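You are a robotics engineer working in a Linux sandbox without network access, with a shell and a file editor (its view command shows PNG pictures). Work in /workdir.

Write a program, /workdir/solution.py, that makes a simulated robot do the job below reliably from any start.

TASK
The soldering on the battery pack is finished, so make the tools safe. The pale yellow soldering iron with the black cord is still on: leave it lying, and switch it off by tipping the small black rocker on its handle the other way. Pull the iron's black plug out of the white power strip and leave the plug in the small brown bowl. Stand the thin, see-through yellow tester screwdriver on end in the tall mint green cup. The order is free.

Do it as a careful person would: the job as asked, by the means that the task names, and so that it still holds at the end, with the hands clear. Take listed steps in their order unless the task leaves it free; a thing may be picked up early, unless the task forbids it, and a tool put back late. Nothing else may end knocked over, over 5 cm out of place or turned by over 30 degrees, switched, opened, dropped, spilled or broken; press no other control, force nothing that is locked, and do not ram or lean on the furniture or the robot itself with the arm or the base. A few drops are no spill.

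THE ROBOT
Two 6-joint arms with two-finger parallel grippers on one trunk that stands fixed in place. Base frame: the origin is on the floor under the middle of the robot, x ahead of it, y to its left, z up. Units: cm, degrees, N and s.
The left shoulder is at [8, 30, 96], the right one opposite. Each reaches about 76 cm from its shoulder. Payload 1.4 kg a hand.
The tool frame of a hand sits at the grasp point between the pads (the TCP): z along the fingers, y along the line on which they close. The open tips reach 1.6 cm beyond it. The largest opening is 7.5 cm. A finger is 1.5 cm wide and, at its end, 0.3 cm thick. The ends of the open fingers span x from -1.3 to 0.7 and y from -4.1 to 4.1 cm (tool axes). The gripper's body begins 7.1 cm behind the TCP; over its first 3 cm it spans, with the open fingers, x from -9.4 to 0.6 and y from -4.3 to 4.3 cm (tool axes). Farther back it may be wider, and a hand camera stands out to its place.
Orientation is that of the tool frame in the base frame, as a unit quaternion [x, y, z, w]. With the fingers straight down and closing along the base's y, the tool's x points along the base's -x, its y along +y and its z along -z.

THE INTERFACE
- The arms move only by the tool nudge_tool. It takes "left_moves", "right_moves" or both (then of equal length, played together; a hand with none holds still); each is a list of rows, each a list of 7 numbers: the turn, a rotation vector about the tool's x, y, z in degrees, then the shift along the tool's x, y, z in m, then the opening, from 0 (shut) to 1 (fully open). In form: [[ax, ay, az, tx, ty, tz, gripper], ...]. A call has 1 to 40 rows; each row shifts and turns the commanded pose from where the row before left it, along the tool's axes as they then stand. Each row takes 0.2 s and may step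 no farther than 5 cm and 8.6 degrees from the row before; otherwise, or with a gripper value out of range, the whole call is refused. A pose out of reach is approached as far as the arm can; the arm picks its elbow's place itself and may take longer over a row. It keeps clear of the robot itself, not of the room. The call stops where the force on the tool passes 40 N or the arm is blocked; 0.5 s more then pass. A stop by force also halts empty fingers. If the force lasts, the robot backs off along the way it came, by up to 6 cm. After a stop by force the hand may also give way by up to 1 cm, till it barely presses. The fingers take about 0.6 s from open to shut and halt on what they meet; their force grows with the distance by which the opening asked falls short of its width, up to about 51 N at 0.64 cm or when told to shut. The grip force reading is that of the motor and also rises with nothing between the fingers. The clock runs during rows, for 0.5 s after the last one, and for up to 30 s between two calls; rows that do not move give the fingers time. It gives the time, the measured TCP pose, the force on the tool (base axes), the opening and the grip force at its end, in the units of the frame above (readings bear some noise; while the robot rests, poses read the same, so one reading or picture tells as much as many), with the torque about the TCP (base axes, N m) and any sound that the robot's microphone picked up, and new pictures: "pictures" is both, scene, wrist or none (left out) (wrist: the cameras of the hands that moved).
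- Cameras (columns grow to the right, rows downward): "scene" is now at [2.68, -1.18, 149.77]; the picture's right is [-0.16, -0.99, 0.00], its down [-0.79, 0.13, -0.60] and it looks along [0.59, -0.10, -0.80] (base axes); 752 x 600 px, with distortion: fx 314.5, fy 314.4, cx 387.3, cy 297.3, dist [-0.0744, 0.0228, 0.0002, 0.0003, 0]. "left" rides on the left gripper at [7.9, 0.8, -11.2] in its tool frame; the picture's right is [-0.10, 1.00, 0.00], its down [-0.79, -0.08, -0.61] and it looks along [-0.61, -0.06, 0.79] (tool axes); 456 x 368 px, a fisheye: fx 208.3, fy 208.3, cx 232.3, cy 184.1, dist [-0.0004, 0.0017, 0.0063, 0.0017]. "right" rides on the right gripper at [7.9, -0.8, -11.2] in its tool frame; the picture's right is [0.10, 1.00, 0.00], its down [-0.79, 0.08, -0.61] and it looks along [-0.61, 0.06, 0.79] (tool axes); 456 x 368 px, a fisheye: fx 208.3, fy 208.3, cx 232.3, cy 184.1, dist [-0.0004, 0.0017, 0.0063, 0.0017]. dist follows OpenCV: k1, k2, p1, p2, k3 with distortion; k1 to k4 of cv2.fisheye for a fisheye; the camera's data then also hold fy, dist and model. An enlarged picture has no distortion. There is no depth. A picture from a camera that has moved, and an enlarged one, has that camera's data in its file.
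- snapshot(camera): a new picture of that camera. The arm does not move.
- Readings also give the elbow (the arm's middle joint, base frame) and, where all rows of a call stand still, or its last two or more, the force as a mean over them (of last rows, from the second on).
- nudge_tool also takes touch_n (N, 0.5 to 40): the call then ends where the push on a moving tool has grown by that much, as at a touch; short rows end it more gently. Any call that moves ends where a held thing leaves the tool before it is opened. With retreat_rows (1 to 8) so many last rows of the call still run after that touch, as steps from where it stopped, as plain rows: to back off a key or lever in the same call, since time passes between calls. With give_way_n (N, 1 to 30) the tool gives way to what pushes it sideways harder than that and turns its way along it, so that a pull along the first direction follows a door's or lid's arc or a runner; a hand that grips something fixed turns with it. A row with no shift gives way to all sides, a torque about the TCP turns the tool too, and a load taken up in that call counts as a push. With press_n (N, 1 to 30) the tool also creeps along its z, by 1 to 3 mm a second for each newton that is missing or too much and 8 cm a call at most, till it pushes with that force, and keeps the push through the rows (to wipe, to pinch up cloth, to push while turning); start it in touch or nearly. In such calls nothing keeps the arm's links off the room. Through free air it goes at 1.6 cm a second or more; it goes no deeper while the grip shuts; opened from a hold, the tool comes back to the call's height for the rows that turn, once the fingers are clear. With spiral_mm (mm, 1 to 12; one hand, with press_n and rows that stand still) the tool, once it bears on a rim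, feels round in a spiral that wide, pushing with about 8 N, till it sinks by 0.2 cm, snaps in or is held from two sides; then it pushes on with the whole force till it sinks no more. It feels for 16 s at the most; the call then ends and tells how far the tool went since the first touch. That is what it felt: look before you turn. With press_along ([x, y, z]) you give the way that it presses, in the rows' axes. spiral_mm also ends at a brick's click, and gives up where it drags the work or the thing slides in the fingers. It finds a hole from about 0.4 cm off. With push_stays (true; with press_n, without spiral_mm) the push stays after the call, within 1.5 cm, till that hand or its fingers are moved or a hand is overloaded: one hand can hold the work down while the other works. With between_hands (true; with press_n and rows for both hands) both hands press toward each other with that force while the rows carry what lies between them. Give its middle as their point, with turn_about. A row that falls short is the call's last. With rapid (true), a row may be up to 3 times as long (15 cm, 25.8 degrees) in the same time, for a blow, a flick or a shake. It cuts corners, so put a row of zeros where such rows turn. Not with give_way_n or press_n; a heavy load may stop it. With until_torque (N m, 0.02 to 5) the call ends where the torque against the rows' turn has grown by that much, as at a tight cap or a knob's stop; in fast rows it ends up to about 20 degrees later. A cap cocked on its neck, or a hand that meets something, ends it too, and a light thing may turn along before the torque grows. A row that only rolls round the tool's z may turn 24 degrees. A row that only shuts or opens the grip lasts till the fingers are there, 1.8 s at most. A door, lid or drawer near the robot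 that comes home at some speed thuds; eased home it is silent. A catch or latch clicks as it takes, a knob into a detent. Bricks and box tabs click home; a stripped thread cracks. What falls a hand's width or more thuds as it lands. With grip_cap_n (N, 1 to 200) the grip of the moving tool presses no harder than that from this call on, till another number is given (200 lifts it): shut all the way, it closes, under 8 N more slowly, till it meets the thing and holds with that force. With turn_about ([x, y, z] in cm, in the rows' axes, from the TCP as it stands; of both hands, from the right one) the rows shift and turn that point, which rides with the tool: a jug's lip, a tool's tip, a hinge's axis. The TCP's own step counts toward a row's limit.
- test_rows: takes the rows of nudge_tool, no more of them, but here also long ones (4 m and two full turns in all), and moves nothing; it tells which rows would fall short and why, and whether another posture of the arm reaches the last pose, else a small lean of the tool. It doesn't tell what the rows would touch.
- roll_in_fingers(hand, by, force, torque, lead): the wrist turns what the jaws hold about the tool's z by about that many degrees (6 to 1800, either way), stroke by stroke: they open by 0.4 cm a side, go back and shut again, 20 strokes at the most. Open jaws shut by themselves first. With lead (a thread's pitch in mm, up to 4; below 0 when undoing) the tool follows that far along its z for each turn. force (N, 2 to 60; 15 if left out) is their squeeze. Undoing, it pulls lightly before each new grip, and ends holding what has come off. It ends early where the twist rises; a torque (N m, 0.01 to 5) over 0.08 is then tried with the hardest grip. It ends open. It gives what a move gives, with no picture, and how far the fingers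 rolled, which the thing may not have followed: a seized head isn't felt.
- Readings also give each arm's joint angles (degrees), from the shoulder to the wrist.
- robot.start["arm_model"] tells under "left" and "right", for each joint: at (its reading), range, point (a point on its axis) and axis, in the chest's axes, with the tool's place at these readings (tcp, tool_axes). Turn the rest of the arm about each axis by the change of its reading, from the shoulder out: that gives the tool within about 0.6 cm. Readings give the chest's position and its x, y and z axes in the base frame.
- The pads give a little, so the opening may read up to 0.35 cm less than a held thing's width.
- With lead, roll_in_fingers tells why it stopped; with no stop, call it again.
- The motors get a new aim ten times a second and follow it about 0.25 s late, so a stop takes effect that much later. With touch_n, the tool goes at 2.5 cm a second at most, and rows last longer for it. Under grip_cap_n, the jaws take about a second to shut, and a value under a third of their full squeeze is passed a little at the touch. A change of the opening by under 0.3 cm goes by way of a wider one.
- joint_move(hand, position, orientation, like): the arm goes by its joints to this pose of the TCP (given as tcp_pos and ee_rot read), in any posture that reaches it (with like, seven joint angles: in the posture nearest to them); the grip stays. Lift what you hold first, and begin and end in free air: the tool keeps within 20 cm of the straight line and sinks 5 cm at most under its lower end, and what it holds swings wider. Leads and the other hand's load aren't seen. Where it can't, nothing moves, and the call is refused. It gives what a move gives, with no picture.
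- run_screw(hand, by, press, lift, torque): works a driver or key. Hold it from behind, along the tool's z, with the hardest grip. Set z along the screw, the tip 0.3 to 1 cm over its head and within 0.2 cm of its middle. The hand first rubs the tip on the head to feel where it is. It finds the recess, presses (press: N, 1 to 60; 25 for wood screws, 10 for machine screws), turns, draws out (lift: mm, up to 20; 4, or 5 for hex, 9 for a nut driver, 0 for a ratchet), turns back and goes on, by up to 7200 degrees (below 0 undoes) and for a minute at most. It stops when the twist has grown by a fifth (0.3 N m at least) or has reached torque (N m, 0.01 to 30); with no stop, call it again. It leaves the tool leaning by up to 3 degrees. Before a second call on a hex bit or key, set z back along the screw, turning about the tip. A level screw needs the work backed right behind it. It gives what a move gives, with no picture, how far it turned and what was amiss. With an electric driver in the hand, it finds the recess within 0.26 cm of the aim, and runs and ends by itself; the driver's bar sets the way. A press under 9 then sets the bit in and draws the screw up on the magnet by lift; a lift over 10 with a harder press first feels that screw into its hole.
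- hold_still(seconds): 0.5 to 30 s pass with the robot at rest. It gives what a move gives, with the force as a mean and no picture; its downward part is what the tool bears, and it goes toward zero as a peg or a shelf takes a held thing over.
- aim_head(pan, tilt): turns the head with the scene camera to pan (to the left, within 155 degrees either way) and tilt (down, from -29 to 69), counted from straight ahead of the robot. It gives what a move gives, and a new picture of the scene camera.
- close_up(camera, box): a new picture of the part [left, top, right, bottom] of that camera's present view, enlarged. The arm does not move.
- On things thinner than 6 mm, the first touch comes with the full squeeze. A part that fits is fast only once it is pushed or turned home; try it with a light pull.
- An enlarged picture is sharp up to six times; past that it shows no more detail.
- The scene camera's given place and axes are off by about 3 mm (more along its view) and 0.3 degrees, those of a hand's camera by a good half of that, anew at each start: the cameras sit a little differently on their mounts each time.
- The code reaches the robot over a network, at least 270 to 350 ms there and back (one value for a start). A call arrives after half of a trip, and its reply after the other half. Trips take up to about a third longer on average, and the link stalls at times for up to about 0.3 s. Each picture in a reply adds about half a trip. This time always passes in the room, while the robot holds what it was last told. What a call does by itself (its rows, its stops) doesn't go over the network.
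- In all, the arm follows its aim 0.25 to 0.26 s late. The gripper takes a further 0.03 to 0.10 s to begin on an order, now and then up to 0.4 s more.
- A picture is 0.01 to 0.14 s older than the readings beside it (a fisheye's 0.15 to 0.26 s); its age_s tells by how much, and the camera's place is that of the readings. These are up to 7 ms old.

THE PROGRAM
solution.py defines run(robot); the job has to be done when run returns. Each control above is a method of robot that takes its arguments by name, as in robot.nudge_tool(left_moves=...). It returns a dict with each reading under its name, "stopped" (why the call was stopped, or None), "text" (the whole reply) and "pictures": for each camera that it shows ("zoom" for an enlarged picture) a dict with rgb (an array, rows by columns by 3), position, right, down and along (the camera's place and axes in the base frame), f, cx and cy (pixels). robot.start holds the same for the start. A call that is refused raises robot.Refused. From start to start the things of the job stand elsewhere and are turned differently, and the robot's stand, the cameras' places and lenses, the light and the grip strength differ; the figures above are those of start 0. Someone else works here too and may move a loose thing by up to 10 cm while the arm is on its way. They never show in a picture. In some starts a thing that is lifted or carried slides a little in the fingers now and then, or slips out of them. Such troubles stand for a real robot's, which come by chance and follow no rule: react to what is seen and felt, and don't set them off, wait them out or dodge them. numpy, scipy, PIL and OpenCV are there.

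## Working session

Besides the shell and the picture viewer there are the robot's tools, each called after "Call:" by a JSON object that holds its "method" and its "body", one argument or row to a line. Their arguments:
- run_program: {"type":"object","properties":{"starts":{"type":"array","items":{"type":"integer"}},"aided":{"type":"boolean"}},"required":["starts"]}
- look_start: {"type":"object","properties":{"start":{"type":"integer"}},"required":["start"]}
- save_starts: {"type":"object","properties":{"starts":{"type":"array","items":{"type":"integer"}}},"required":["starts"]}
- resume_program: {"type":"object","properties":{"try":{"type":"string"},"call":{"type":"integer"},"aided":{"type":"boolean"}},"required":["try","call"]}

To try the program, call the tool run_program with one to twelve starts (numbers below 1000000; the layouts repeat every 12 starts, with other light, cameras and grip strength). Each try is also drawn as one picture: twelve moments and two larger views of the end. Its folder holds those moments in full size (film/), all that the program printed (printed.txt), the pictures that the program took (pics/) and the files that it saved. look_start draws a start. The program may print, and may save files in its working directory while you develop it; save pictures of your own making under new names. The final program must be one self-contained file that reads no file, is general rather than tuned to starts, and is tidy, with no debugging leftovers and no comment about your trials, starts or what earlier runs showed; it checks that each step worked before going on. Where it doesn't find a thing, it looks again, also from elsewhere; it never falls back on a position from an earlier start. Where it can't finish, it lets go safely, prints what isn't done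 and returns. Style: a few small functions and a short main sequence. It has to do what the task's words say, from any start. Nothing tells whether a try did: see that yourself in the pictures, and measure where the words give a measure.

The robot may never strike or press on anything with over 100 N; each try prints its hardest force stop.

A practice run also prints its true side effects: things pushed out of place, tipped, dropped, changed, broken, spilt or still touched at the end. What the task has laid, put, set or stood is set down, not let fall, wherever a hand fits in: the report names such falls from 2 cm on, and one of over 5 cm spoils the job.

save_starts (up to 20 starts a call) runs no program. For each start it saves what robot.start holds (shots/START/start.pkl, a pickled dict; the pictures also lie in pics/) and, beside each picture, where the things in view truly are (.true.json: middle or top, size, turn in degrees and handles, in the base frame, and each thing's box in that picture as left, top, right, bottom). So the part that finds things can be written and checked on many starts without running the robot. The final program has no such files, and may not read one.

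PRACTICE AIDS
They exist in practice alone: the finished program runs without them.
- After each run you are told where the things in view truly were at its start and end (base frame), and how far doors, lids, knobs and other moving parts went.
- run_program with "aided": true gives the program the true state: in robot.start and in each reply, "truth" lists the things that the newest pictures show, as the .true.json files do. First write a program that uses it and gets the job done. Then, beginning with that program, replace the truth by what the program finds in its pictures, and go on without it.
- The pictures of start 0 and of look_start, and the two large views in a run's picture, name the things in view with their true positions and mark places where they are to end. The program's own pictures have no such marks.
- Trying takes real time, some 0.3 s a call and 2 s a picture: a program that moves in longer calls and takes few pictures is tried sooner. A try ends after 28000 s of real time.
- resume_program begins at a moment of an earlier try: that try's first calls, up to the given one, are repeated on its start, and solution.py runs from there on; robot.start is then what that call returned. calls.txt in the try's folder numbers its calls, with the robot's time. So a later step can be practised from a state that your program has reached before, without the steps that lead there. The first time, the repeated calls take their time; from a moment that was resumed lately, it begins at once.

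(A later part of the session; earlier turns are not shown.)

```bash
cd /workdir && cat build.sh && wc -l main.py && sed -n 1,330p main.py
```

```text
#!/bin/bash
# dev build: debug helpers appended; "final": debug lines stripped
cd /workdir
if [ "$1" = final ]; then grep -v '#DBG' main.py > solution.py; else (cat main.py dbg.py; echo "_SKIP='$SKIP'; _SLIP='$SLIP'.split(); _MAXTRY=${MAXTRY:-9}") > solution.py; fi
python3 -m py_compile solution.py
874 main.py
"""Make the soldering tools safe: iron off, its plug in the bowl, the tester in the cup.

Things are found by colour and shape in the head camera's pictures. The hands' readings are
corrected by matching the bench's grain between the head camera and the hand cameras.
Lengths are in cm and angles in degrees, in the base frame unless said otherwise.
"""
from collections import namedtuple
from functools import partial, reduce
from itertools import product

import cv2
import numpy as np
from scipy.optimize import least_squares, minimize
from scipy.spatial.transform import Rotation

UP = np.array([0.0, 0.0, 1.0])
BENCH = 75.0                # height of the bench top
CLUTTER = 4.7               # height of the things that lie about on it
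ROCKER = BENCH + 2.45       # middle of the rocker on the lying iron
STRIP = BENCH + 3.1         # top of the power strip
FLOOR = 36.0                # how far ahead the white floor may show in front of the bench
CELL = 0.08                 # size of a pixel in the flattened views

# Colours as (hue, saturation, value) from and to, in light that gives the bench this tint.
WOOD = np.array([1.1, 1.0, 0.92])
MINT = (135, 0.14, 0.25), (190, 0.6, 1)
BROWN = (8, 0.34, 0.12), (34, 0.9, 0.75)
YELLOW = (49, 0.5, 0.25), (72, 1, 1)
DULL_YELLOW = (46, 0.3, 0.2), (75, 1, 1)
PALE_YELLOW = (34, 0.17, 0.45), (68, 0.65, 1)
WHITE = (0, 0, 0.5), (360, 0.22, 1)

Vessel = namedtuple("Vessel", "colour foot rim height hover")
CUP = Vessel(MINT, 3.3, 3.65, 9.2, 13)
BOWL = Vessel(BROWN, 3.5, 4.5, 2.7, 8)
Thing = namedtuple("Thing", "pos axis")
Rod = namedtuple("Rod", "foot axis length")     # a held thing in the tool frame; its axis points to its foot
TESTER, PLUG = 14.8, 5.7                        # lengths
CAP, BLADE = 0.7, 2.2                           # the tester's metal ends
OVERHANG = 2.9                                  # of the tester behind the fingers

# The arm: upper arm, forearm, wrist link, and the wrist's centre in the tool frame.
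UPPER, FORE, LINK, WRIST = 26.4, 25.24, 7.4, np.array([-4.4, 0, -16.65])
JOINT_LOW = np.array([-120, -88, 0, -74.2, -88, -118])
JOINT_HIGH = np.array([120, 118, 161, 101.8, 88, 118])
FOLDED = np.array([5, 75, 85, 0])
USUAL_ERROR = np.array([0.7, 0.7, 0.5, 3, 3, 3])    # of the readings: shift and turn
# Points on the hand's outside in the tool frame: the shut fingers, then body, motor and camera.
FINGERS = np.array([[x, side * y, z] for side in (-1, 1) for x, y, z in
                    [(0.55, 0.3, 1.6), (-0.6, 0.3, 1.6), (-1.4, 0.4, 0.9), (-2.3, 0.5, 0), (-3.4, 0.7, -1.1),
                     (-4.5, 1, -2.2), (-5.6, 1.4, -3.3), (0.6, 0.6, 0), (0.6, 1.2, -2), (0.6, 2, -4)]])
BODY = np.array([*product((-9.6, -7, -4.4, -2, 0.6), (-4.5, -2.2, 0, 2.2, 4.5), (-6.6, -9.5)),
                 *product((-7.5, -4.4, -1.3), (-3, 0, 3), (-12, -16, -20)),
                 *product((1.5, 3.5, 5.5), (0,), (-11.8,)),
                 *product((6.8, 9.8), (-1.9, 0, 1.9), (-11.8,)),
                 *product((8.3,), (-1.9, 0, 1.9), (-10.3, -13.3))])


class Setback(Exception):
    """This go at a step has failed; the step is begun afresh."""


def need(value, otherwise):
    if value is None or value is False or value is np.False_:
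        raise Setback(otherwise)
    return value


def turn(axes, angles):
    return Rotation.from_euler(axes, angles, degrees=True)


def heading(vector):
    return np.degrees(np.arctan2(vector[1], vector[0]))


def apart(a, b):
    return np.hypot(a[..., 0] - b[..., 0], a[..., 1] - b[..., 1])


def choices(*ranges):
    return np.array(list(product(*ranges)), float).T


# ---------------------------------------------------------------- pictures

def project(pic, points):
    """Pixel coordinates of points; those behind the camera land far outside the picture."""
    x, y, z = np.moveaxis((points - pic["position"]) @ np.array([pic["right"], pic["down"], pic["along"]]).T, -1, 0)
    radius = np.hypot(x, y) + 1e-9
    out = np.arctan2(radius, z) if pic.get("model") == "fisheye" else radius / np.maximum(z, radius / 5)
    k = pic.get("dist", [])[:4 if pic.get("model") == "fisheye" else 2]
    scale = pic["f"] * out / radius * (1 + sum(c * out ** (2 * i + 2) for i, c in enumerate(k)))
    return np.stack([x * scale + pic["cx"], y * scale + pic["cy"]], -1)


def sheet(centre, half, axes=np.eye(3)[:2], cell=CELL):
    """A square grid of points on a plane, level unless other axes are given."""
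    ticks = np.arange(-half, half, cell)
    return centre + ticks[:, None, None] * axes[0] + ticks[None, :, None] * axes[1]


def flatten(pics, grid):
    """What the pictures show at the grid's points, as RGB from 0 to 1; black where unseen."""
    image = np.zeros(grid.shape, np.float32)
    for pic in pics:
        pixels = np.stack([project(pic, row) for row in grid], dtype=np.float32)
        seen = cv2.inRange(pixels, (1, 1), (pic["rgb"].shape[1] - 2, pic["rgb"].shape[0] - 2))
        rgb = np.clip(pic["rgb"] * np.float32(pic.get("gain", 1) / 255), 0, 1)
        cv2.copyTo(cv2.remap(rgb, pixels, None, cv2.INTER_LINEAR), seen, image)
    return image


def white_balance(pic, points):
    """Gains that take out a picture's colour cast, from points that lie mostly on the bare bench."""
    seen = flatten([pic], points[None])[0]
    wood = np.median([WOOD, *seen[seen.all(-1)]], 0)
    return WOOD * wood[1] / wood


def coloured(image, colour):
    hsv = cv2.cvtColor(cv2.GaussianBlur(image, (0, 0), 0.8), cv2.COLOR_RGB2HSV)
    return ((hsv >= colour[0]) & (hsv <= colour[1])).all(-1)


def morph(mask, operation, size):
    disc = cv2.getStructuringElement(cv2.MORPH_ELLIPSE, (int(size / CELL) | 1,) * 2)
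    return cv2.morphologyEx(mask.astype(np.uint8), operation, disc) > 0


def blobs(mask, least, most):
    """Masks of the connected patches with an area in this range (cm2), largest first."""
    _, labels, stats, _ = cv2.connectedComponentsWithStats(mask.astype(np.uint8))
    areas = stats[:, cv2.CC_STAT_AREA] * CELL ** 2
    return [labels == i for i in np.argsort(-areas) if i and least < areas[i] < most]


def hull(mask):
    outline = cv2.convexHull(cv2.findNonZero(mask.astype(np.uint8)))
    return cv2.fillConvexPoly(np.zeros(mask.shape, np.uint8), outline, 1) > 0


def extent(points):
    """Middle, long axis, length and mean width of a flat patch of grid points."""
    mean = points.mean(0)
    axis = np.linalg.svd(points - mean, full_matrices=False)[2][0]
    low, high = np.percentile((points - mean) @ axis, [0.2, 99.8])
    return mean + axis * (low + high) / 2, axis, high - low, len(points) * CELL ** 2 / (high - low)


def level(grid, height):
    return grid * [1, 1, 0] + height * UP


# ---------------------------------------------------------------- finding things

def outside(vessel, centre, points, eye):
    """How far points of a level plane lie outside the outline that a vessel has from this eye."""
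    scales = (eye[2] - points.flat[2]) / (eye[2] - BENCH - np.linspace(0, vessel.height, 7))
    circles = zip(eye + scales[:, None] * (centre - eye), scales * np.linspace(vessel.foot, vessel.rim, 7))
    return reduce(np.minimum, (apart(points, middle) - radius for middle, radius in circles))


def find_vessel(vessel, pics, area):
    """The foot's middle of the cup or the bowl, by fitting its outline to a patch of its colour."""
    def cover(xy, points):
        return np.clip(0.5 - outside(vessel, np.r_[xy, BENCH], points, pics[0]["position"]) / 0.3, 0, 1).sum()

    grid, fits = level(area, BENCH + vessel.height), []
    patches = morph(coloured(flatten(pics, grid), vessel.colour), cv2.MORPH_OPEN, 0.35)
    for blob in [blob for gap in (1, 2.6) for blob in blobs(morph(patches, cv2.MORPH_CLOSE, gap), 20, 200)]:
        points = grid[::2, ::2][hull(blob)[::2, ::2]]
        first = points.mean(0)[:2] + [[0, 0], [2, 0], [0, 2]]
        fit = minimize(lambda xy: -cover(xy, points), first[0], method="Nelder-Mead", options={"initial_simplex": first})
        whole = cover(fit.x, sheet(np.r_[fit.x, BENCH + vessel.height], 14)[::2, ::2])
        fits.append((-fit.fun / (whole + len(points) + fit.fun), *fit.x))
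    dbg("vessel", vessel.height, np.round(sorted(fits)[::-1][:3], 2).tolist())  #DBG
    return np.r_[max(fits)[1:], BENCH] if fits and max(fits)[0] > 0.8 else None


def find_tester(pics, area):
    """The lying tester: its middle, and its axis from the handle to the tip."""
    grid = level(area, BENCH + 0.65)
    for blob in blobs(morph(coloured(flatten(pics, grid), YELLOW), cv2.MORPH_CLOSE, 0.6), 5, 22):
        middle, axis, length, width = extent(grid[blob])
        dbg("tester?", middle, axis, length, width)  #DBG
        if 9.5 < length < 14 and width < 1.6:
            axis = axis * np.sign((middle - grid[blob].mean(0)) @ axis)
            return Thing(middle + axis * (TESTER / 2 - CAP - length / 2), axis)
    return None


def find_rocker(pics, area):
    """The rocker on the iron's handle: its middle, and its axis toward the 'off' end by the cord."""
    grid, patch = level(area, ROCKER), sheet(np.zeros(3), 1.24)
    image = flatten(pics, grid)
    for blob in blobs(morph(coloured(image, PALE_YELLOW), cv2.MORPH_OPEN, 0.3), 11, 30):
        handle = hull(blob)
        middle, axis, length, width = extent(grid[handle])
        dark = handle * np.clip(2.8 - 3.3 * image.max(-1) / np.median(image[blob].max(-1)), 0, 1)
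        shape = (abs(patch @ axis) < 0.95) & (abs(patch @ np.cross(axis, UP)) < 0.6)
        share = cv2.filter2D(dark, -1, shape / shape.sum())
        rocker = grid[share >= 0.93 * share.max()].mean(0)
        dbg("iron?", middle, axis, length, width, share.max(), blob.sum() / handle.sum(), apart(rocker, middle))  #DBG
        if 8 < length < 11.5 and 1.8 < width < 3.4 and share.max() > 0.6 and 1 < apart(rocker, middle) < 3.2:
            return Thing(rocker, axis * np.sign((rocker - middle) @ axis))
    return None


def read_rocker(pics, rocker):
    """Where the rocker's O mark is and whether that end is down, from the tilt that puts I and O in line."""
    y, x = np.mgrid[-14:15, -31:32] * 0.025
    marks = (abs(np.hypot(x - 0.47, y) - 0.17) < 0.06) | (abs(x + 0.47) < 0.25) & (abs(y) < 0.06)
    marks, fits = cv2.GaussianBlur(marks.astype(np.float32), (0, 0), 2), []
    for rise in (0.21, -0.21):
        grid = sheet(rocker.pos + 0.2 * UP, 1.6, [np.cross(rocker.axis, UP), rocker.axis + rise * UP], 0.025)
        _, score, _, (j, i) = cv2.minMaxLoc(cv2.matchTemplate(flatten(pics, grid).mean(-1), marks, cv2.TM_CCOEFF_NORMED))
        fits.append((score, rise < 0, *grid[i + 14, j + 50]))
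    dbg("marks", np.round(fits, 2).tolist())  #DBG
    need(max(fits)[0] > 0.5, "the rocker's marks are not to be seen")
    return np.array(max(fits)[2:]), max(fits)[1]


def find_plug(pics, area):
    """The plug standing in the strip: its middle on the strip's top, and the axis along the strip."""
    grid = level(area, STRIP)
    image = flatten(pics, grid)
    for blob in blobs(morph(morph(coloured(image, WHITE), cv2.MORPH_OPEN, 0.7), cv2.MORPH_CLOSE, 0.8), 90, 450):
        strip = hull(blob)
        _, (a, b), angle = cv2.minAreaRect(cv2.findNonZero(strip.astype(np.uint8)))
        along = turn("z", -angle if a < b else 90 - angle).apply([1, 0, 0])
        dark = morph(strip & (image.max(-1) < 0.5 * np.median(image[blob].max(-1))), cv2.MORPH_OPEN, 1.3)
        plugs = blobs(dark, 2.5, 14)
        dbg("strip?", grid[strip].mean(0), along, a * CELL, b * CELL, blob.sum() / strip.sum(), [p.sum() * CELL ** 2 for p in plugs])  #DBG
        if 14 < max(a, b) * CELL < 36 and 6 < min(a, b) * CELL < 11 and grid[strip][:, 0].min() > FLOOR and plugs:
            points, back = grid[plugs[0]], np.cross(along, UP)
            back *= np.sign((points[0] - pics[0]["position"]) @ back)
            depth = points @ back - (points @ back).min()
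            return Thing(points[depth < 0.6].mean(0) + 0.45 * back, along)
    return None


def tones(pics, grid):
    """Redness and brightness, as logarithms: the first tells black plastic from shadow on the wood."""
    image = cv2.GaussianBlur(flatten(pics, grid), (0, 0), 2) + 0.01
    return np.log(image[..., 0] / image[..., 2]), np.log(image[..., 1])


def find_loose_plug(before, socket, pics, area):
    """The fallen plug, a black lump that was not there before; its height is yet to be measured."""
    grid = level(area, STRIP)
    (red_then, bright_then), (red, bright) = tones(before, grid), tones(pics, grid)
    new = (red < red_then - 0.06) | (bright < bright_then - 0.7) | (apart(grid, socket) < 4) & (red < 0.11) & (bright < -1.1)
    new &= (red < 0.2) & (abs(bright + 1.8) < 1.2)
    for blob in blobs(morph(morph(new, cv2.MORPH_CLOSE, 0.4), cv2.MORPH_OPEN, 1.2), 4, 22):
        middle = grid[blob].mean(0)
        dbg("loose?", middle, blob.sum() * CELL ** 2)  #DBG
        return Thing(middle, extent(grid[new & (apart(grid, middle) < 3)])[1])
    return None


def range_plug(pic, eye, point):
    """Where the hand's picture shows the plug on the head camera's line of sight to this point."""
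    line = point + (eye - point) * (BENCH + np.arange(0.6, 7.5, 0.25)[:, None] - point[2]) / (eye[2] - point[2])
    patches = [tones([pic], sheet(middle, 1, [pic["down"], pic["right"]])) for middle in line]
    black = np.array([np.mean((red < 0.11) & (abs(bright + 2.4) < 1.5)) for red, bright in patches])
    dbg("range", black.max(), np.average(line, 0, black ** 4 + 1e-9))  #DBG
    need(black.max() > 0.15, "the hand does not see the plug")
    return np.average(line, 0, black ** 4)


def plug_in_bowl(pics, bowl):
    grid = sheet(bowl + 1.7 * UP, 6)
    black = (tones(pics, grid)[0] < 0.3) & (outside(BOWL, bowl, grid, pics[0]["position"]) < -0.2)
    dbg("in bowl", [(blob.sum() * CELL ** 2, apart(grid[blob].mean(0), bowl)) for blob in blobs(morph(black, cv2.MORPH_OPEN, 1), 1, 20)])  #DBG
    return any(apart(grid[blob].mean(0), bowl) < 2.4 for blob in blobs(morph(black, cv2.MORPH_OPEN, 1), 4, 22))


def tester_in_cup(pics, cup):
    """Whether something yellow or white stands in front of the cup's green inside."""
    grid = sheet(cup + CUP.height * UP, 4)
    image = cv2.GaussianBlur(flatten(pics, grid), (0, 0), 1)
    warm = (image[..., 0] > 0.92 * image[..., 1]) & (apart(grid, cup) < CUP.rim - 0.4)
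    dbg("in cup", warm.sum() * CELL ** 2)  #DBG
    return bool(blobs(warm, 1, 14))


# ---------------------------------------------------------------- the bench

def grain(image):
    """The fine texture of a flattened view, whatever its brightness."""
    grey = np.log(image.mean(-1) + 0.03)
    return np.clip(cv2.GaussianBlur(grey, (0, 0), 1.2) - cv2.GaussianBlur(grey, (0, 0), 5), -0.08, 0.15)


def moved(pic, tcp, error):
    """A hand's picture, put right by an error of the readings: a shift, and a turn about the TCP."""
    rot = Rotation.from_rotvec(error[3:], degrees=True)
    axes = {name: rot.apply(pic[name]) for name in ("right", "down", "along")}
    return dict(pic, position=tcp + error[:3] + rot.apply(pic["position"] - tcp), **axes)


def match_grain(image, reference, usable, search):
    """Pairs of pixels at which the two flattened views show the same grain."""
    usable = usable & morph(image.any(-1) & reference.any(-1), cv2.MORPH_ERODE, 3.5)
    image, reference, pairs, far = grain(image), grain(reference), [], 20 + search
    for i, j in product(range(far, len(image) - far, 12), repeat=2):
        if usable[i, j]:
            scores = cv2.matchTemplate(reference[i - far:i + far, j - far:j + far],
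                                       image[i - 20:i + 20, j - 20:j + 20], cv2.TM_CCOEFF_NORMED)
            _, score, _, (dj, di) = cv2.minMaxLoc(scores)
            if score > 0.45 and 0 < di < 2 * search and 0 < dj < 2 * search:
                pairs.append([(i, j), (i + di - search, j + dj - search)])
    pairs = np.array(pairs)
    if len(pairs) >= 20:
        pairs = pairs[cv2.findHomography(pairs[:, 0], pairs[:, 1], cv2.RANSAC, 2)[1].ravel() > 0]
    dbg("  grain", search, len(pairs)) if search < 6 or len(pairs) < 20 else 0  #DBG
    return pairs


class Bench:
    """The bench as the head camera last saw it with the arms out of the way."""

    def __init__(self, robot):
        self.robot, self.vessels, self.tallest = robot, {}, 7.5
        self.area = sheet(BENCH * UP, 1)
        self.room = np.zeros(self.area.shape[:2])

    def survey(self, pan):
        """Take close-ups of the bench, and map its cup, its bowl and the room between the other things."""
```

```bash
cd /workdir && sed -n 330,640p main.py
```

```text
        """Take close-ups of the bench, and map its cup, its bowl and the room between the other things."""
        self.pan, self.view = pan, self.robot.aim_head(pan=pan, tilt=52)["pictures"]["scene"]
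        self.area = sheet(turn("z", pan).apply([58, 0, BENCH]), 50)
        self.gain = white_balance(self.view, self.area[::10, ::10].reshape(-1, 3))
        middle = project(self.view, self.area.mean((0, 1)))
        self.pics = [self.zoom(middle + self.view["f"] * np.array(offset)) for offset in product((-0.255, 0.255), (-0.14, 0.24))]
        self.map()

    def map(self):
        tone = np.dstack(tones(self.pics, self.area))
        bare = (np.abs(tone - np.median(tone[tone[..., 1] > -4], 0)) < [0.13, 0.6]).all(-1)
        self.bare = bare = morph(morph(bare, cv2.MORPH_OPEN, 0.5), cv2.MORPH_CLOSE, 1.2)
        for vessel in (CUP, BOWL):
            centre = find_vessel(vessel, self.pics, self.area)
            if centre is not None:
                self.vessels[vessel] = centre
                bare = bare | (outside(vessel, centre, self.area, self.pics[0]["position"]) < 1.5)
        self.room = cv2.distanceTransform(bare.astype(np.uint8), cv2.DIST_L2, 5) * CELL
        image = flatten(self.pics, self.area[::2, ::2]); dbgimg("room", np.where(bare[::2, ::2, None], image * 2, image + [0.4, 0, 0])[::-1, ::-1])  #DBG

    def cells(self, points):
        return tuple(np.clip(((points - self.area[0, 0]) / CELL).astype(int), 0, len(self.area) - 1)[..., i] for i in (0, 1))

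    def zoom(self, pixel):
        half = self.view["f"] * np.array([0.26, 0.208])
        pixel = np.clip(pixel, half, self.view["rgb"].shape[1::-1] - half)
        box = [int(side) for side in (*pixel - half, *pixel + half)]
        return dict(self.robot.close_up(camera="scene", box=box)["pictures"]["zoom"], gain=self.gain)

    def look_at(self, point):
        return self.zoom(project(self.view, point))

    def locate(self, pic, tcp, error):
        """The error of a hand's readings at which its picture agrees with the bench's grain."""
        ahead = pic["along"] * (pic["position"][2] - BENCH) / max(-pic["along"][2], 0.8)
        grid = sheet(level(pic["position"] + ahead, BENCH), 22)
        reference, usable = flatten(self.pics, grid), morph(self.bare[self.cells(grid)], cv2.MORPH_ERODE, 2)
        for search in (40, 12, 5):
            guess = moved(pic, tcp, error)
            pairs = match_grain(flatten([guess], grid), reference, usable, search)
            if len(pairs) < 20:
                return None
            pixels, points = project(guess, grid[tuple(pairs[:, 0].T)]), grid[tuple(pairs[:, 1].T)]
            noise = pic["f"] * 0.0005 * np.sqrt(len(pairs))
            error = least_squares(lambda e: np.r_[(project(moved(pic, tcp, e), points) - pixels).ravel() / noise,
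                                                  e / USUAL_ERROR], error).x
        return error if np.abs(error / USUAL_ERROR).max() < 4.5 else None

    def clearance(self, points, clutter):
        """Each point's gap to the bench, to the walls of the cup and the bowl, and to clutter of this height."""
        height = points[..., 2] - BENCH
        gap = np.minimum(np.maximum(self.room[self.cells(points)], height - clutter), height + 1)
        for vessel, centre in self.vessels.items():
            wall = np.interp(height, [0, vessel.height], [vessel.foot, vessel.rim])
            gap = np.minimum(gap, np.hypot(apart(points, centre) - wall, np.maximum(height - vessel.height, 0)) - 0.3)
        return gap


# ---------------------------------------------------------------- the arms

class Arm:
    """One arm, moved by poses as they truly are: its readings plus their measured error."""

    def __init__(self, robot, side, bench):
        self.robot, self.side, self.bench, self.reply = robot, side, bench, robot.start
        self.base = np.array([6.0, 30.0 if side == "left" else -30.0, 96.0])
        self.error, self.opening, self.held, self.parked = np.zeros(6), 1.0, None, False
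        self.aim = self.taken = self.pos, self.rot

    @property
    def shift_error(self):
        return self.error[:3]

    @property
    def turn_error(self):
        return Rotation.from_rotvec(self.error[3:], degrees=True)

    @property
    def pos(self):
        return self.reply[self.side + "_tcp_pos"] + self.shift_error

    @property
    def rot(self):
        return self.turn_error * Rotation.from_quat(self.reply[self.side + "_ee_rot"])

    @property
    def width(self):
        return self.reply[self.side + "_gripper_width"]

    @property
    def angles(self):
        return self.joints(self.pos, self.rot)[0][0]

    def joints(self, pos, rot):
        """Joint angles for hand poses, and how many degrees each pose keeps from the arm's limits."""
        rot = self.turn_error.inv() * rot
        x, y, z = np.atleast_2d(pos - self.shift_error + rot.apply(WRIST) - self.base).T
        yaw = np.arctan2(y, x)
        pitch, swing, roll = (Rotation.from_euler("z", -yaw[:, None]) * rot).as_euler("YXZ").T
        out, z = np.hypot(x, y) - 2 - LINK * np.sin(pitch), z - LINK * np.cos(pitch)
        elbow = np.arccos(np.clip((out ** 2 + z ** 2 - UPPER ** 2 - FORE ** 2) / (2 * UPPER * FORE), -1, 0.985))
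        shoulder = np.arctan2(out, z) - np.arctan2(FORE * np.sin(elbow), UPPER + FORE * np.cos(elbow))
        angles = np.degrees(np.c_[yaw, shoulder, elbow, pitch % (2 * np.pi) - shoulder - elbow, swing, roll])
        spare = np.minimum(angles - JOINT_LOW, JOINT_HIGH - angles).min(1)
        return angles, np.minimum(spare, 6 * (UPPER + FORE - np.hypot(out, z)))

    def poses(self, angles):
        pitches, links = np.radians(np.cumsum(angles[:, 1:4], 1)), [UPPER, FORE, LINK]
        wrist = np.c_[2 + np.sin(pitches) @ links, np.zeros(len(angles)), np.cos(pitches) @ links]
        yaw = turn("z", angles[:, :1])
        rot = yaw * turn("YXZ", np.c_[angles[:, 1:4].sum(1), angles[:, 4:]])
        return self.base + yaw.apply(wrist) - rot.apply(WRIST) + self.shift_error, self.turn_error * rot

    def gap(self, points, pos, rot, clutter):
        """For each hand pose, the least clearance of these points of the tool frame."""
        return self.bench.clearance(np.einsum("nij,kj->nki", rot.as_matrix(), points) + pos[:, None], clutter).min(1)

    def rate(self, pos, rot, lift, opening):
        """How safe hand poses are, up to 2: in reach, also when lifted, and clear of everything."""
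        spare = np.minimum(self.joints(pos, rot)[1], self.joints(pos + lift * UP, rot)[1]) / 4
        return np.min([spare, self.gap(BODY, pos, rot, CLUTTER), 2 * self.gap(fingers(opening), pos, rot, -9)], 0).clip(max=2)

    def send(self, steps):
        """Play rows of turns and shifts; False if the arm was stopped or fell short."""
        rows = [[*map(float, step), self.opening] for step in steps]
        for first in range(0, len(rows), 40):
            self.reply = self.robot.nudge_tool(**{self.side + "_moves": rows[first:first + 40]})
            dbgmove(self, len(rows))  #DBG
            if self.reply["stopped"] or "out of reach" in self.reply["text"]:
                self.aim = self.pos - self.shift_error, self.turn_error.inv() * self.rot
                return False
        return True

    def follow(self, pos, rot, pace, keep):
        """Go along a dense path from the present pose, at up to `pace` cm a row, keeping within reach.

        The soft arm trails its aim; `keep` tells how much of the aim's lead is left at the end.
        """
        left = np.linspace(1, keep, len(pos))[:, None]
        pos = pos + left * np.clip(self.aim[0] + self.shift_error - pos[0], [-2, -2, -1.3], 2.5)
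        rot = Rotation.from_rotvec(left * (self.turn_error * self.aim[1] * rot[0].inv()).as_rotvec()) * rot
        pos, rot = self.poses(np.clip(self.joints(pos, rot)[0], JOINT_LOW, JOINT_HIGH))
        pos, rot = pos - self.shift_error, self.turn_error.inv() * rot
        turns = np.degrees((rot[:-1].inv() * rot[1:]).magnitude())
        way = np.r_[0, np.cumsum(np.maximum(np.linalg.norm(np.diff(pos, axis=0), axis=1), turns / 1.8))]
        ease = (1 - np.cos(np.linspace(0, np.pi, int(1.6 * way[-1] / pace) + 3))) / 2
        stops = np.minimum(np.searchsorted(way, ease * way[-1]), len(way) - 1)
        pos, rot = pos[stops], rot[stops]
        self.aim, self.parked = (pos[-1], rot[-1]), False
        free = self.send(np.c_[(rot[:-1].inv() * rot[1:]).as_rotvec(degrees=True), rot[:-1].inv().apply(np.diff(pos, axis=0)) / 100])
        if self.held and (self.width < 0.05 or "left the tool" in self.reply["text"]):
            self.held = None
            raise Setback("it slipped out of the fingers")
        return free

    def line(self, pos, rot=None, pace=1.5, keep=1):
        part = np.linspace(0, 1, 300)[:, None]
        change = np.zeros(3) if rot is None else (self.rot.inv() * rot).as_rotvec()
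        return self.follow(self.pos + part * (pos - self.pos), self.rot * Rotation.from_rotvec(part * change), pace, keep)

    def descend(self, pos, rot, heights, within):
        """Come down on a pose by way of these heights, making up for the soft joints, till there or borne up."""
        for i, height in enumerate([*heights, *heights[-1:] * 4]):
            goal = pos + min(height, max(self.pos[2] - pos[2], 0)) * UP
            if i >= len(heights) and np.linalg.norm(self.pos - goal) < within:
                return
            need(self.line(goal, rot), "the hand was stopped")
            if self.reply[self.side + "_force"][2] > 8:
                return

    def swing(self, goal):
        """Go to these joint angles, with the shoulder raised on the way as far as is needed to pass."""
        start, part, paths = self.angles, np.linspace(0, 1, 400), []
        held = [self.held.foot - self.held.axis * d for d in np.arange(0, self.held.length, 2)] if self.held else []
        for rise in (0, 4, 8, 12, 17, 23, 30):
            angles = start + (goal - start) * np.interp(part, [rise / 200, 1 - rise / 200], [0, 1])[:, None]
            angles[:, 1] -= np.interp(part, [0, 0.25, 0.75, 1], [0, rise, rise, 0])
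            pos, rot = self.poses(angles)
            gap = self.gap(np.array([*fingers(self.width), *BODY, *held]), pos, rot, self.bench.tallest)
            wanted = np.minimum(np.minimum(gap[0] + apart(pos, pos[0]), gap[-1] + apart(pos, pos[-1])), 3.5)
            paths.append((min((gap - wanted).min(), -0.4) - rise / 1000, rise, pos, rot))
        score, rise, pos, rot = max(paths, key=lambda path: path[0])
        dbg("swing", start, goal, rise, score)  #DBG
        need(self.follow(pos, rot, 2.6 if self.held else 3.8, keep=0), "the arm was stopped on its way")

    def travel(self, pos, rot):
        goal = self.joints(pos, rot)[0][0]
        if self.parked:
            self.swing(np.r_[goal[0], FOLDED, goal[5]])
        self.swing(goal)

    def park(self):
        """Rise, fold the arm and turn it out of the head camera's view."""
        if not self.parked:
            if self.pos[2] < BENCH + 12:
                self.line(self.pos + (BENCH + 13 - self.pos[2]) * UP, keep=0)
            if self.angles[1] > 15:
                self.swing(np.r_[self.angles[0], FOLDED, self.angles[5]])
            self.swing(np.r_[45 if self.side == "left" else -70, FOLDED, 0])
            self.parked = True

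    def grip(self, width):
        self.held, self.opening = None, width / 7.5
        self.send(np.zeros((5, 6)))

    def take(self, rod, least, most):
        """Shut the fingers on a thing of about this width."""
        self.grip(0)
        dbgpic(self, [130, 70, 330, 230])  #DBG
        need(least < self.width < most, "the fingers missed it")
        self.held, self.taken = rod, (self.pos, self.rot)

    def put_back(self):
        """Set what is held down where it was taken from."""
        pos, rot = self.taken
        self.travel(pos + 8 * UP, rot)
        self.descend(pos, rot, [3, 0.5], 0.5)
        self.grip(self.width + 1.5)

    def look(self):
        """A picture from the hand, with its true place; the readings' error is measured by it."""
        pic = self.robot.close_up(camera=self.side, box=[100, 0, 360, 208])["pictures"]["zoom"]
        tcp = self.pos - self.shift_error
        for guess in (self.error, *(np.r_[0, 0, 0, pitch * np.array(pic["right"])] for pitch in (0, 3, -3, 6, -6))):
            found = self.bench.locate(pic, tcp, guess)
            if found is not None:
                self.error = found
                break
        dbg("look", self.side, found is not None, self.error, "tcp", tcp)  #DBG
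        pic = moved(pic, tcp, self.error)
        return dict(pic, gain=white_balance(pic, self.bench.area[::10, ::10][self.bench.bare[::10, ::10]]))

    def off_centre(self, pic):
        """How far the shut fingers are beside the place that the hand's picture gives them, by the slit between them."""
        grid = sheet(self.pos + self.rot.apply([0.6, -0.05, -2.9]), 0.7, self.rot.apply([[0, 0, 1], [0, 1, 0]]), 0.02)
        slit = cv2.GaussianBlur(flatten([pic], grid), (0, 0), 6).mean((0, 2)).argmin()
        return grid[:, slit].mean(0) - grid.mean((0, 1))


def fingers(opening):
    return FINGERS + np.sign(FINGERS) * [0, opening / 2, 0]


class Workplace:
    def __init__(self, robot):
        self.bench, self.refusal = Bench(robot), robot.Refused
        self.plugged = None     # the pictures that last showed the plug in its socket, and its place
        self.arms = [Arm(robot, side, self.bench) for side in ("right", "left")]

    def find(self, finder, name):
        """Look for a thing with the head, turning it to the sides if need be."""
        for pan in (-12, 15, -40):
            if pan != self.bench.pan:
                self.bench.survey(pan)
            found = finder(self.bench.pics, self.bench.area)
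            dbg("FOUND", name, found)  #DBG
            if found is not None:
                return found
        raise Setback(f"the {name} is not to be seen")

    def survey(self):
        for arm in self.arms * 2:
            self.attempt(arm.park)
        self.bench.survey(-12)

    def carrier(self):
        return next((arm for arm in self.arms if arm.held), None)

    def attempt(self, action, *arguments):
        """The action's result, or None after a setback; fingers that have lost their hold are opened."""
        try:
            return action(*arguments)
        except (Setback, self.refusal) as setback:
            print(f"{action.__name__}: {setback}")
            dbg("SETBACK", action.__name__, setback)  #DBG
            for arm in self.arms:
                if not (arm.held or arm.parked):
                    arm.grip(min(arm.width + 1.5, 7.5))
        return None


def best(arm, pos, rot, lift, opening, cost):
    """The safest of these hand poses, their cost counted in."""
    safety = arm.rate(pos, rot, lift, opening)
    i = np.argmax(safety - cost - 5 * (safety < 0.3))
    dbg("best", arm.side, pos[i], heading(rot[i].apply(UP)), np.degrees(np.arccos(np.clip(-rot[i].apply(UP)[2], -1, 1))), arm.joints(pos[i], rot[i])[0][0], safety[i], cost[i])  #DBG
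    need(safety[i] > 0, "there is no safe way for the hand")
    return pos[i], rot[i]


def pointing(headings, tilts):
    """Hand orientations: the fingers lean from straight down by the tilt, toward the heading."""
    return turn("ZY", np.c_[headings, 180 - tilts])


def recheck(arm, finder, near):
    """Look at a thing again from close by, as it may have been moved in the meantime."""
    area = sheet(near, 20)
    found = finder([arm.look()], area)
    found = finder([arm.bench.look_at(near)], area) if found is None else found
    dbg("RECHECK", found)  #DBG
    return need(found, "it is no longer where it was")


def standing(rod, centre, leans, room):
    """Hand poses that put a rod's foot on a vessel's floor, up to `room` off the middle if it leans."""
    spin, lean, toward = choices(range(0, 360, 10), leans, range(0, 360, 20))
    rot = turn("ZYZ", np.c_[toward, lean, spin - toward]) * Rotation.align_vectors([-UP], [rod.axis])[0]
    foot = centre + 0.5 * UP - turn("z", toward[:, None]).apply([room, 0, 0]) * np.minimum(lean / 25, 1)[:, None]
    return foot - rot.apply(rod.foot), rot, lean
```

```bash
cd /workdir && sed -n '640,$p' main.py; cat dbg.py; cat lg.sh
```

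```text
def put_in(arm, vessel, centre, options, observe):
    """Carry the held thing over a vessel, plan anew while either of them has shifted, and set it down."""
    for _ in range(5):
        pos, rot, cost = options(arm, arm.held, centre)
        pos, rot = best(arm, pos, rot, vessel.hover, arm.width + 1.1, cost + (arm.rot.inv() * rot).magnitude() / 10)
        over = level(centre - rot.apply(arm.held.foot), pos[2] + vessel.hover)
        arm.travel(over, rot)
        seen = recheck(arm, partial(find_vessel, vessel), centre)
        if apart(seen, centre) > 1:
            centre = arm.bench.vessels[vessel] = seen
        planned, arm.held = arm.held, observe(arm)
        dbg("held", planned, arm.held)  #DBG
        if apart(over + rot.apply(arm.held.foot), centre) < 1.2 and np.linalg.norm(arm.held.foot - planned.foot) < 1.5:
            pos = pos + rot.apply(planned.foot - arm.held.foot)
            arm.descend(over + rot.apply(planned.foot - arm.held.foot), rot, [0], 0.6)
            arm.descend(pos, rot, [3.5, 1.2, 0], 0.4)
            dbgpic(arm, [130, 70, 330, 230])  #DBG
            return need(arm.pos[2] < pos[2] + 2.5, "it does not go in")
    raise Setback("it does not come to rest over its place")


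# ---------------------------------------------------------------- the iron

def iron_is_off(place):
    return read_rocker(place.bench.pics, place.find(find_rocker, "iron"))[1]


def switch_off(place):
    arm, rocker = place.arms[0], place.find(find_rocker, "iron")
    side, twist, tilt = choices((-90, 90), range(-30, 31, 10), (0, 10, 20))
    rot = pointing(heading(rocker.axis) + side + twist, tilt)
    mark = read_rocker(place.bench.pics, rocker)[0]
    pos, rot = best(arm, mark - rot.apply(1.6 * UP), rot, 7, 0, abs(twist) / 40 + tilt / 20)
    arm.grip(0)
    arm.travel(pos + 7 * UP, rot)
    need(apart(recheck(arm, find_rocker, rocker.pos).pos, rocker.pos) < 2, "the iron was moved")
    arm.descend(pos, rot, [2.5], 0.5)
    pic = arm.look()
    rocker = need(find_rocker([pic], sheet(mark, 12)), "the rocker is hidden")
    pos = read_rocker([pic], rocker)[0] + 0.17 * rocker.axis - rot.apply(1.6 * UP) - arm.off_centre(pic)
    dbg("off centre", arm.off_centre(pic))  #DBG
    arm.descend(pos, rot, [1.2, 0.6], 0.12)
    for _ in range(6):
        need(arm.line(level(pos, max(arm.pos[2] - 0.45, pos[2] - 0.8)), pace=0.4), "the hand was stopped")
        if "click" in arm.reply["text"]:
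            break
    dbgpic(arm, [180, 110, 280, 190])  #DBG


# ---------------------------------------------------------------- the plug

def plug_is_in_bowl(place):
    return plug_in_bowl(place.bench.pics, place.find(partial(find_vessel, BOWL), "bowl"))


def pull_plug(place):
    arm, plug = place.arms[0], place.find(find_plug, "plug")
    place.plugged = place.bench.pics, plug.pos
    bearing, tilt = choices(range(-90, 91, 3), range(20, 66, 2))
    askew = abs((bearing - heading(plug.axis) + 45) % 90 - 45)

    def plan():
        rot = pointing(bearing, tilt)
        tips = plug.pos + turn("z", bearing[:, None]).apply([0.45, 0, 0.1])
        return best(arm, tips - rot.apply([0.55, 0, 1.6]), rot, 9, 5, askew / 20 + tilt / 200)

    arm.grip(5)
    pos, rot = plan()
    arm.travel(pos + 8 * UP, rot)
    arm.look()
    arm.descend(*plan(), [5], 0.6)
    arm.look()
    pos, rot = plan()
    arm.descend(pos, rot, [2.5, 1, 0], 0.3)
    arm.take(Rod(rot.inv().apply(plug.pos - 1.4 * UP - arm.pos), rot.inv().apply(-UP), PLUG), 1.2, 3)
    arm.line(arm.pos + 9 * UP, pace=0.8, keep=0)
    need(arm.pos[2] > pos[2] + 3, "the plug did not come out")
    arm.held = feel_plug(arm)
    return arm


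def pick_up_plug(place):
    """Take the fallen plug across its body, as squarely as the reach allows."""
    arm, plug = place.arms[0], place.find(partial(find_loose_plug, *place.plugged), "fallen plug")
    bearing, tilt, roll = choices(range(-90, 91, 6), range(0, 66, 5), range(-60, 61, 10))
    rots = pointing(bearing, tilt) * turn("z", roll[:, None])
    closing, lowest = rots.apply([0, 1, 0]), (rots.as_matrix()[:, 2] @ fingers(4.2).T).min(1)

    def plan(middle):
        pos = middle - rots.apply([-0.3, 0, 0.7])
        pos[:, 2] = np.maximum(pos[:, 2] - 0.2, BENCH + 0.2 - lowest)
        return best(arm, pos, rots, 7, 4.2, 5 * (closing @ plug.axis) ** 2 + 8 * abs(closing[:, 2]))

    arm.grip(4.2)
    pos, rot = plan(plug.pos)
    arm.travel(pos + 7 * UP, rot)
    middle = range_plug(arm.look(), place.bench.view["position"], plug.pos)
    pos, rot = plan(middle)
    arm.descend(pos, rot, [7, 4], 0.5)
    arm.look()
    arm.descend(pos, rot, [2.5, 1.2, 0], 0.3)
    arm.take(Rod(rot.inv().apply(middle - 2 * UP - arm.pos), rot.inv().apply(-UP), 4), 0.1, 3.6)
    arm.line(arm.pos + 8 * UP, keep=0)
    return arm


def take_plug(place):
    seated = place.plugged and find_plug(place.bench.pics, place.bench.area)
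    in_socket = not place.plugged or seated and apart(seated.pos, place.plugged[1]) < 0.6
    return pull_plug(place) if in_socket else pick_up_plug(place)


def feel_plug(arm):
    """The held plug; if the fingers have closed further, it has slid down and hangs by its cord."""
    return arm.held if arm.width > 1.2 else Rod(7 * arm.held.axis, arm.held.axis, 7)


def bowl_options(arm, rod, bowl):
    """A plug that is held upright and firmly is set down leaning, so that it lies down when let go."""
    pos, rot, lean = standing(rod, bowl, (0, 15, 22, 28, 35, 45), 2.2)
    lean_cost = np.interp(lean, [15, 28, 45], [2, 0, -0.3]) if rod.length == PLUG else abs(lean - 10) / 15
    return pos, rot, lean_cost + np.abs(rot.apply([0, 1, 0])[:, 2]) / 2


def unplug(place):
    bowl = place.find(partial(find_vessel, BOWL), "bowl")
    arm = place.carrier() or take_plug(place)
    dbgslip(place, arm, bowl, "plug")  #DBG
    put_in(arm, BOWL, bowl, bowl_options, feel_plug)
    arm.grip(max(arm.width, 2.3) + 1.1)
    dbgpic(arm, [130, 70, 330, 230])  #DBG


# ---------------------------------------------------------------- the tester

def tester_is_in_cup(place):
    return tester_in_cup(place.bench.pics, place.find(partial(find_vessel, CUP), "cup"))


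def cup_options(arm, rod, cup):
    """The tester goes in upright, with the hand beside the head camera's line of sight."""
    pos, rot, lean = standing(rod, cup, (0, 8, 16, 24), 1.6)
    aside = (pos + rot.apply(WRIST) - cup) @ turn("z", heading(cup)).apply([0, np.sign(arm.base[1]), 0])
    return pos, rot, lean / 30 + np.clip(9 - aside, 0, 9) / 4


def grasps(arm, tester, cup):
    """Ways to take the lying tester near one end, each rated by that grasp and by the way into the cup."""
    twist, bank = choices(range(-30, 31, 10), range(-18, 19, 6))
    for end, facing, tilt in product((1, -1), (0, 180), range(-10, 41, 5)):
        axis = end * tester.axis
        rot = turn("ZXY", np.c_[heading(axis) + twist, bank, np.full(len(bank), 180 - tilt)]) * turn("z", facing)
        depth = 1.6 + 0.55 * (abs(np.sin(np.radians(tilt))) - 1) / np.cos(np.radians(tilt))
        pos = tester.pos - (TESTER / 2 - OVERHANG) * axis - rot.apply(depth * UP)
        score = arm.rate(pos, rot, 7, 3.2) - abs(twist) / 40 - abs(bank) / 30
        if score.max() > -0.5:
            way = turn("yz", [tilt - 180, facing]).apply([1, 0, 0])
            rod = Rod(depth * UP + (TESTER - OVERHANG) * way, way, TESTER)
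            into, turned, cost = cup_options(arm, rod, cup)
            total = min(score.max(), np.max(arm.rate(into, turned, CUP.hover, 3.2) - cost))
            total -= 0.5 * (end < 0) + 0.3 * (facing != 0) + 0.3 * (arm.side == "left")
            yield total, arm, pos[score.argmax()], rot[score.argmax()], rod


def take_tester(place, cup):
    tester = place.find(find_tester, "tester")
    ways = [way for arm in place.arms for way in grasps(arm, tester, cup)]
    _, arm, pos, rot, rod = need(max(ways, key=lambda way: way[0], default=None), "there is no safe way to take the tester")
    dbg("grasp", _, arm.side, pos, rod)  #DBG
    arm.grip(3.2)
    arm.travel(pos + 7 * UP, rot)
    need(apart(recheck(arm, find_tester, tester.pos).pos, tester.pos) < 2, "the tester was moved")
    arm.descend(pos, rot, [3], 0.5)
    arm.look()
    arm.descend(pos, rot, [1.5, 0.6, 0], 0.2)
    arm.take(rod, 0.15, 1.9)
    arm.line(arm.pos + 7 * UP, keep=0)
    return arm


def see_tester(arm):
    """The held tester as the head camera sees it: it may have turned or slid between the pads."""
    foot, axis = arm.pos + arm.rot.apply(arm.held.foot), arm.rot.apply(arm.held.axis)
    pivot = foot - (TESTER - OVERHANG) * axis
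    grid = sheet(pivot + 10 * axis, 11, [axis, np.cross(axis, arm.rot.apply([0, 1, 0]))])
    image = flatten([arm.bench.look_at(foot)], grid)
    dbgimg("held", image)  #DBG
    for blob in blobs(morph(coloured(image, DULL_YELLOW), cv2.MORPH_CLOSE, 0.8), 3, 25):
        middle, along, length, width = extent(grid[blob])
        along = along * np.sign(along @ axis)
        dbg("held?", middle, along, length, width, np.linalg.norm(np.cross(middle - pivot, along)))  #DBG
        if length > 5 and width < 2.2 and np.linalg.norm(np.cross(middle - pivot, along)) < 2.5:
            above = (middle - pivot) @ along
            reach = np.clip(above + length / 2 + (BLADE if arm.width > 0.9 else CAP), TESTER - OVERHANG - 0.5, TESTER - 1)
            dbg("FOOT", middle + (reach - above) * along, above + length / 2 + BLADE)  #DBG
            return Rod(arm.rot.inv().apply(middle + (reach - above) * along - arm.pos), arm.rot.inv().apply(along), TESTER)
    print("The arm hides the held tester; going by the grasp.")
    return arm.held


def stow_tester(place):
    cup = place.find(partial(find_vessel, CUP), "cup")
    arm = place.carrier() or take_tester(place, cup)
    dbgslip(place, arm, cup, "tester")  #DBG
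    put_in(arm, CUP, cup, cup_options, see_tester)
    arm.grip(3.6)
    arm.line(arm.pos - arm.rot.apply(5 * UP) + 2 * UP)
    place.bench.tallest = TESTER


STEPS = [("switching the iron off", switch_off, iron_is_off),
         ("leaving its plug in the bowl", unplug, plug_is_in_bowl),
         ("standing the tester in the cup", stow_tester, tester_is_in_cup)]


def run(robot):
    robot = dbgwrap(robot)  #DBG
    place = Workplace(robot)
    place.survey()
    for _, step, is_done in STEPS:
        if step.__name__ in _SKIP: continue  #DBG
        for attempt in range(5):
            if attempt >= _MAXTRY: break  #DBG
            dbg("==== STEP", step.__name__, attempt)  #DBG
            place.attempt(step, place)
            place.survey()
            if not place.carrier() and place.attempt(is_done, place):
                break
        if place.carrier():
            place.attempt(place.carrier().put_back)
            place.survey()
    for name, _, is_done in STEPS:
        print("Done:" if place.attempt(is_done, place) else "Not done:", name)
_LOG = open("log.txt", "w")
_N = [0]
np.set_printoptions(precision=2, suppress=True, linewidth=250, legacy="1.25")
def dbg(*a):
    print(*[round(float(v), 2) if isinstance(v, (float, np.floating)) else v for v in a], file=_LOG, flush=True)
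def dbgimg(name, im):
    _N[0] += 1
    cv2.imwrite(f"{name}_{_N[0]}.jpg", np.clip(im[..., ::-1] * 255, 0, 255).astype(np.uint8))
def dbgmove(arm, n):
    r = arm.reply
    extra = [l for l in r["text"].split("\n") if not l.startswith(("left_", "right_", "chest", "head", "clock", "right joints", "left joints"))]
    dbg("  mv", r["clock"], arm.side[0], n, arm.pos, "F", np.array(r[arm.side + "_force"]), "w", arm.width, r["stopped"] or "", *extra)
def dbgpic(arm, box):
    arm.robot.close_up(camera=arm.side, box=box)
def dbgscene(arm, p):
    arm.bench.look_at(p)
import warnings; warnings.filterwarnings("ignore", message="Gimbal")
class dbgwrap:
    NAMES = {"iron plug": "plug", "brown scrap bowl": "bowl", "neon mains tester": "tester", "mint pen cup": "cup", "soldering iron": "iron"}
    def __init__(s, robot):
        s.r, s.start, s.Refused, s.n, s.last = robot, robot.start, robot.Refused, 0, {}
        s.note(robot.start)
    def note(s, reply):
        for t in reply.get("truth") or []:
            if t["name"] in s.NAMES:
                v = (*t["centre"], t.get("yaw", 0), t.get("tilt", 0))
                o = s.last.get(t["name"])
                if o is None or np.abs((np.array(v) - o) / [1, 1, 1, 10, 10]).max() > 0.25:
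                    s.last[t["name"]] = v
                    dbg("    TRUE", s.NAMES[t["name"]], v, t.get("foot_top_z"))
    def __getattr__(s, name):
        def call(**k):
            s.n += 1
            reply = getattr(s.r, name)(**k)
            if name != "nudge_tool":
                s.note(reply)
            if name == "close_up" and k["camera"] != "scene":
                dbg("  pic call", s.n)
            return reply
        return call
def dbgslip(place, arm, goal, what):
    if what in _SLIP:
        _SLIP.remove(what)
        rng = np.random.default_rng(int(1000 * abs(sum(place.bench.robot.start["right_tcp_pos"]))))
        part = rng.uniform(0, 0.9)
        if what == "plug":
            way = (goal - arm.pos) / apart(goal, arm.pos)
            arm.line(level(arm.pos + max(0, part - 0.3) * 8 * way, arm.pos[2] - 4.5))
        else:
            pos, rot, cost = cup_options(arm, arm.held, goal)
            pos, rot = best(arm, pos, rot, 13, 3, cost)
            a = arm.joints(pos + 13 * UP, rot)[0][0]
            arm.swing(arm.angles + part * (a - arm.angles))
        arm.grip(4)
        arm.line(arm.pos - arm.rot.apply(1 * UP) + 3 * UP)
        raise Setback("test slip")
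#!/bin/bash
# lg.sh dir from to
awk "/==== STEP $2/{p=1} /==== STEP ${3:-zzz}/{p=0} p" $1/log.txt | grep -v '^vessel\|strip?\|tester?\|^swing\|iron?\|grain\|pic call' | sed 's/  */ /g; s/\[ /[/g; s/Thing(pos=array//; s/, axis=array//' | cut -c1-140
```

```bash
cd /workdir && SKIP="switch_off stow_tester" SLIP=plug ./build.sh && ls runs | tail -3
```

```text
017_start165
017_start166
017_start167
```

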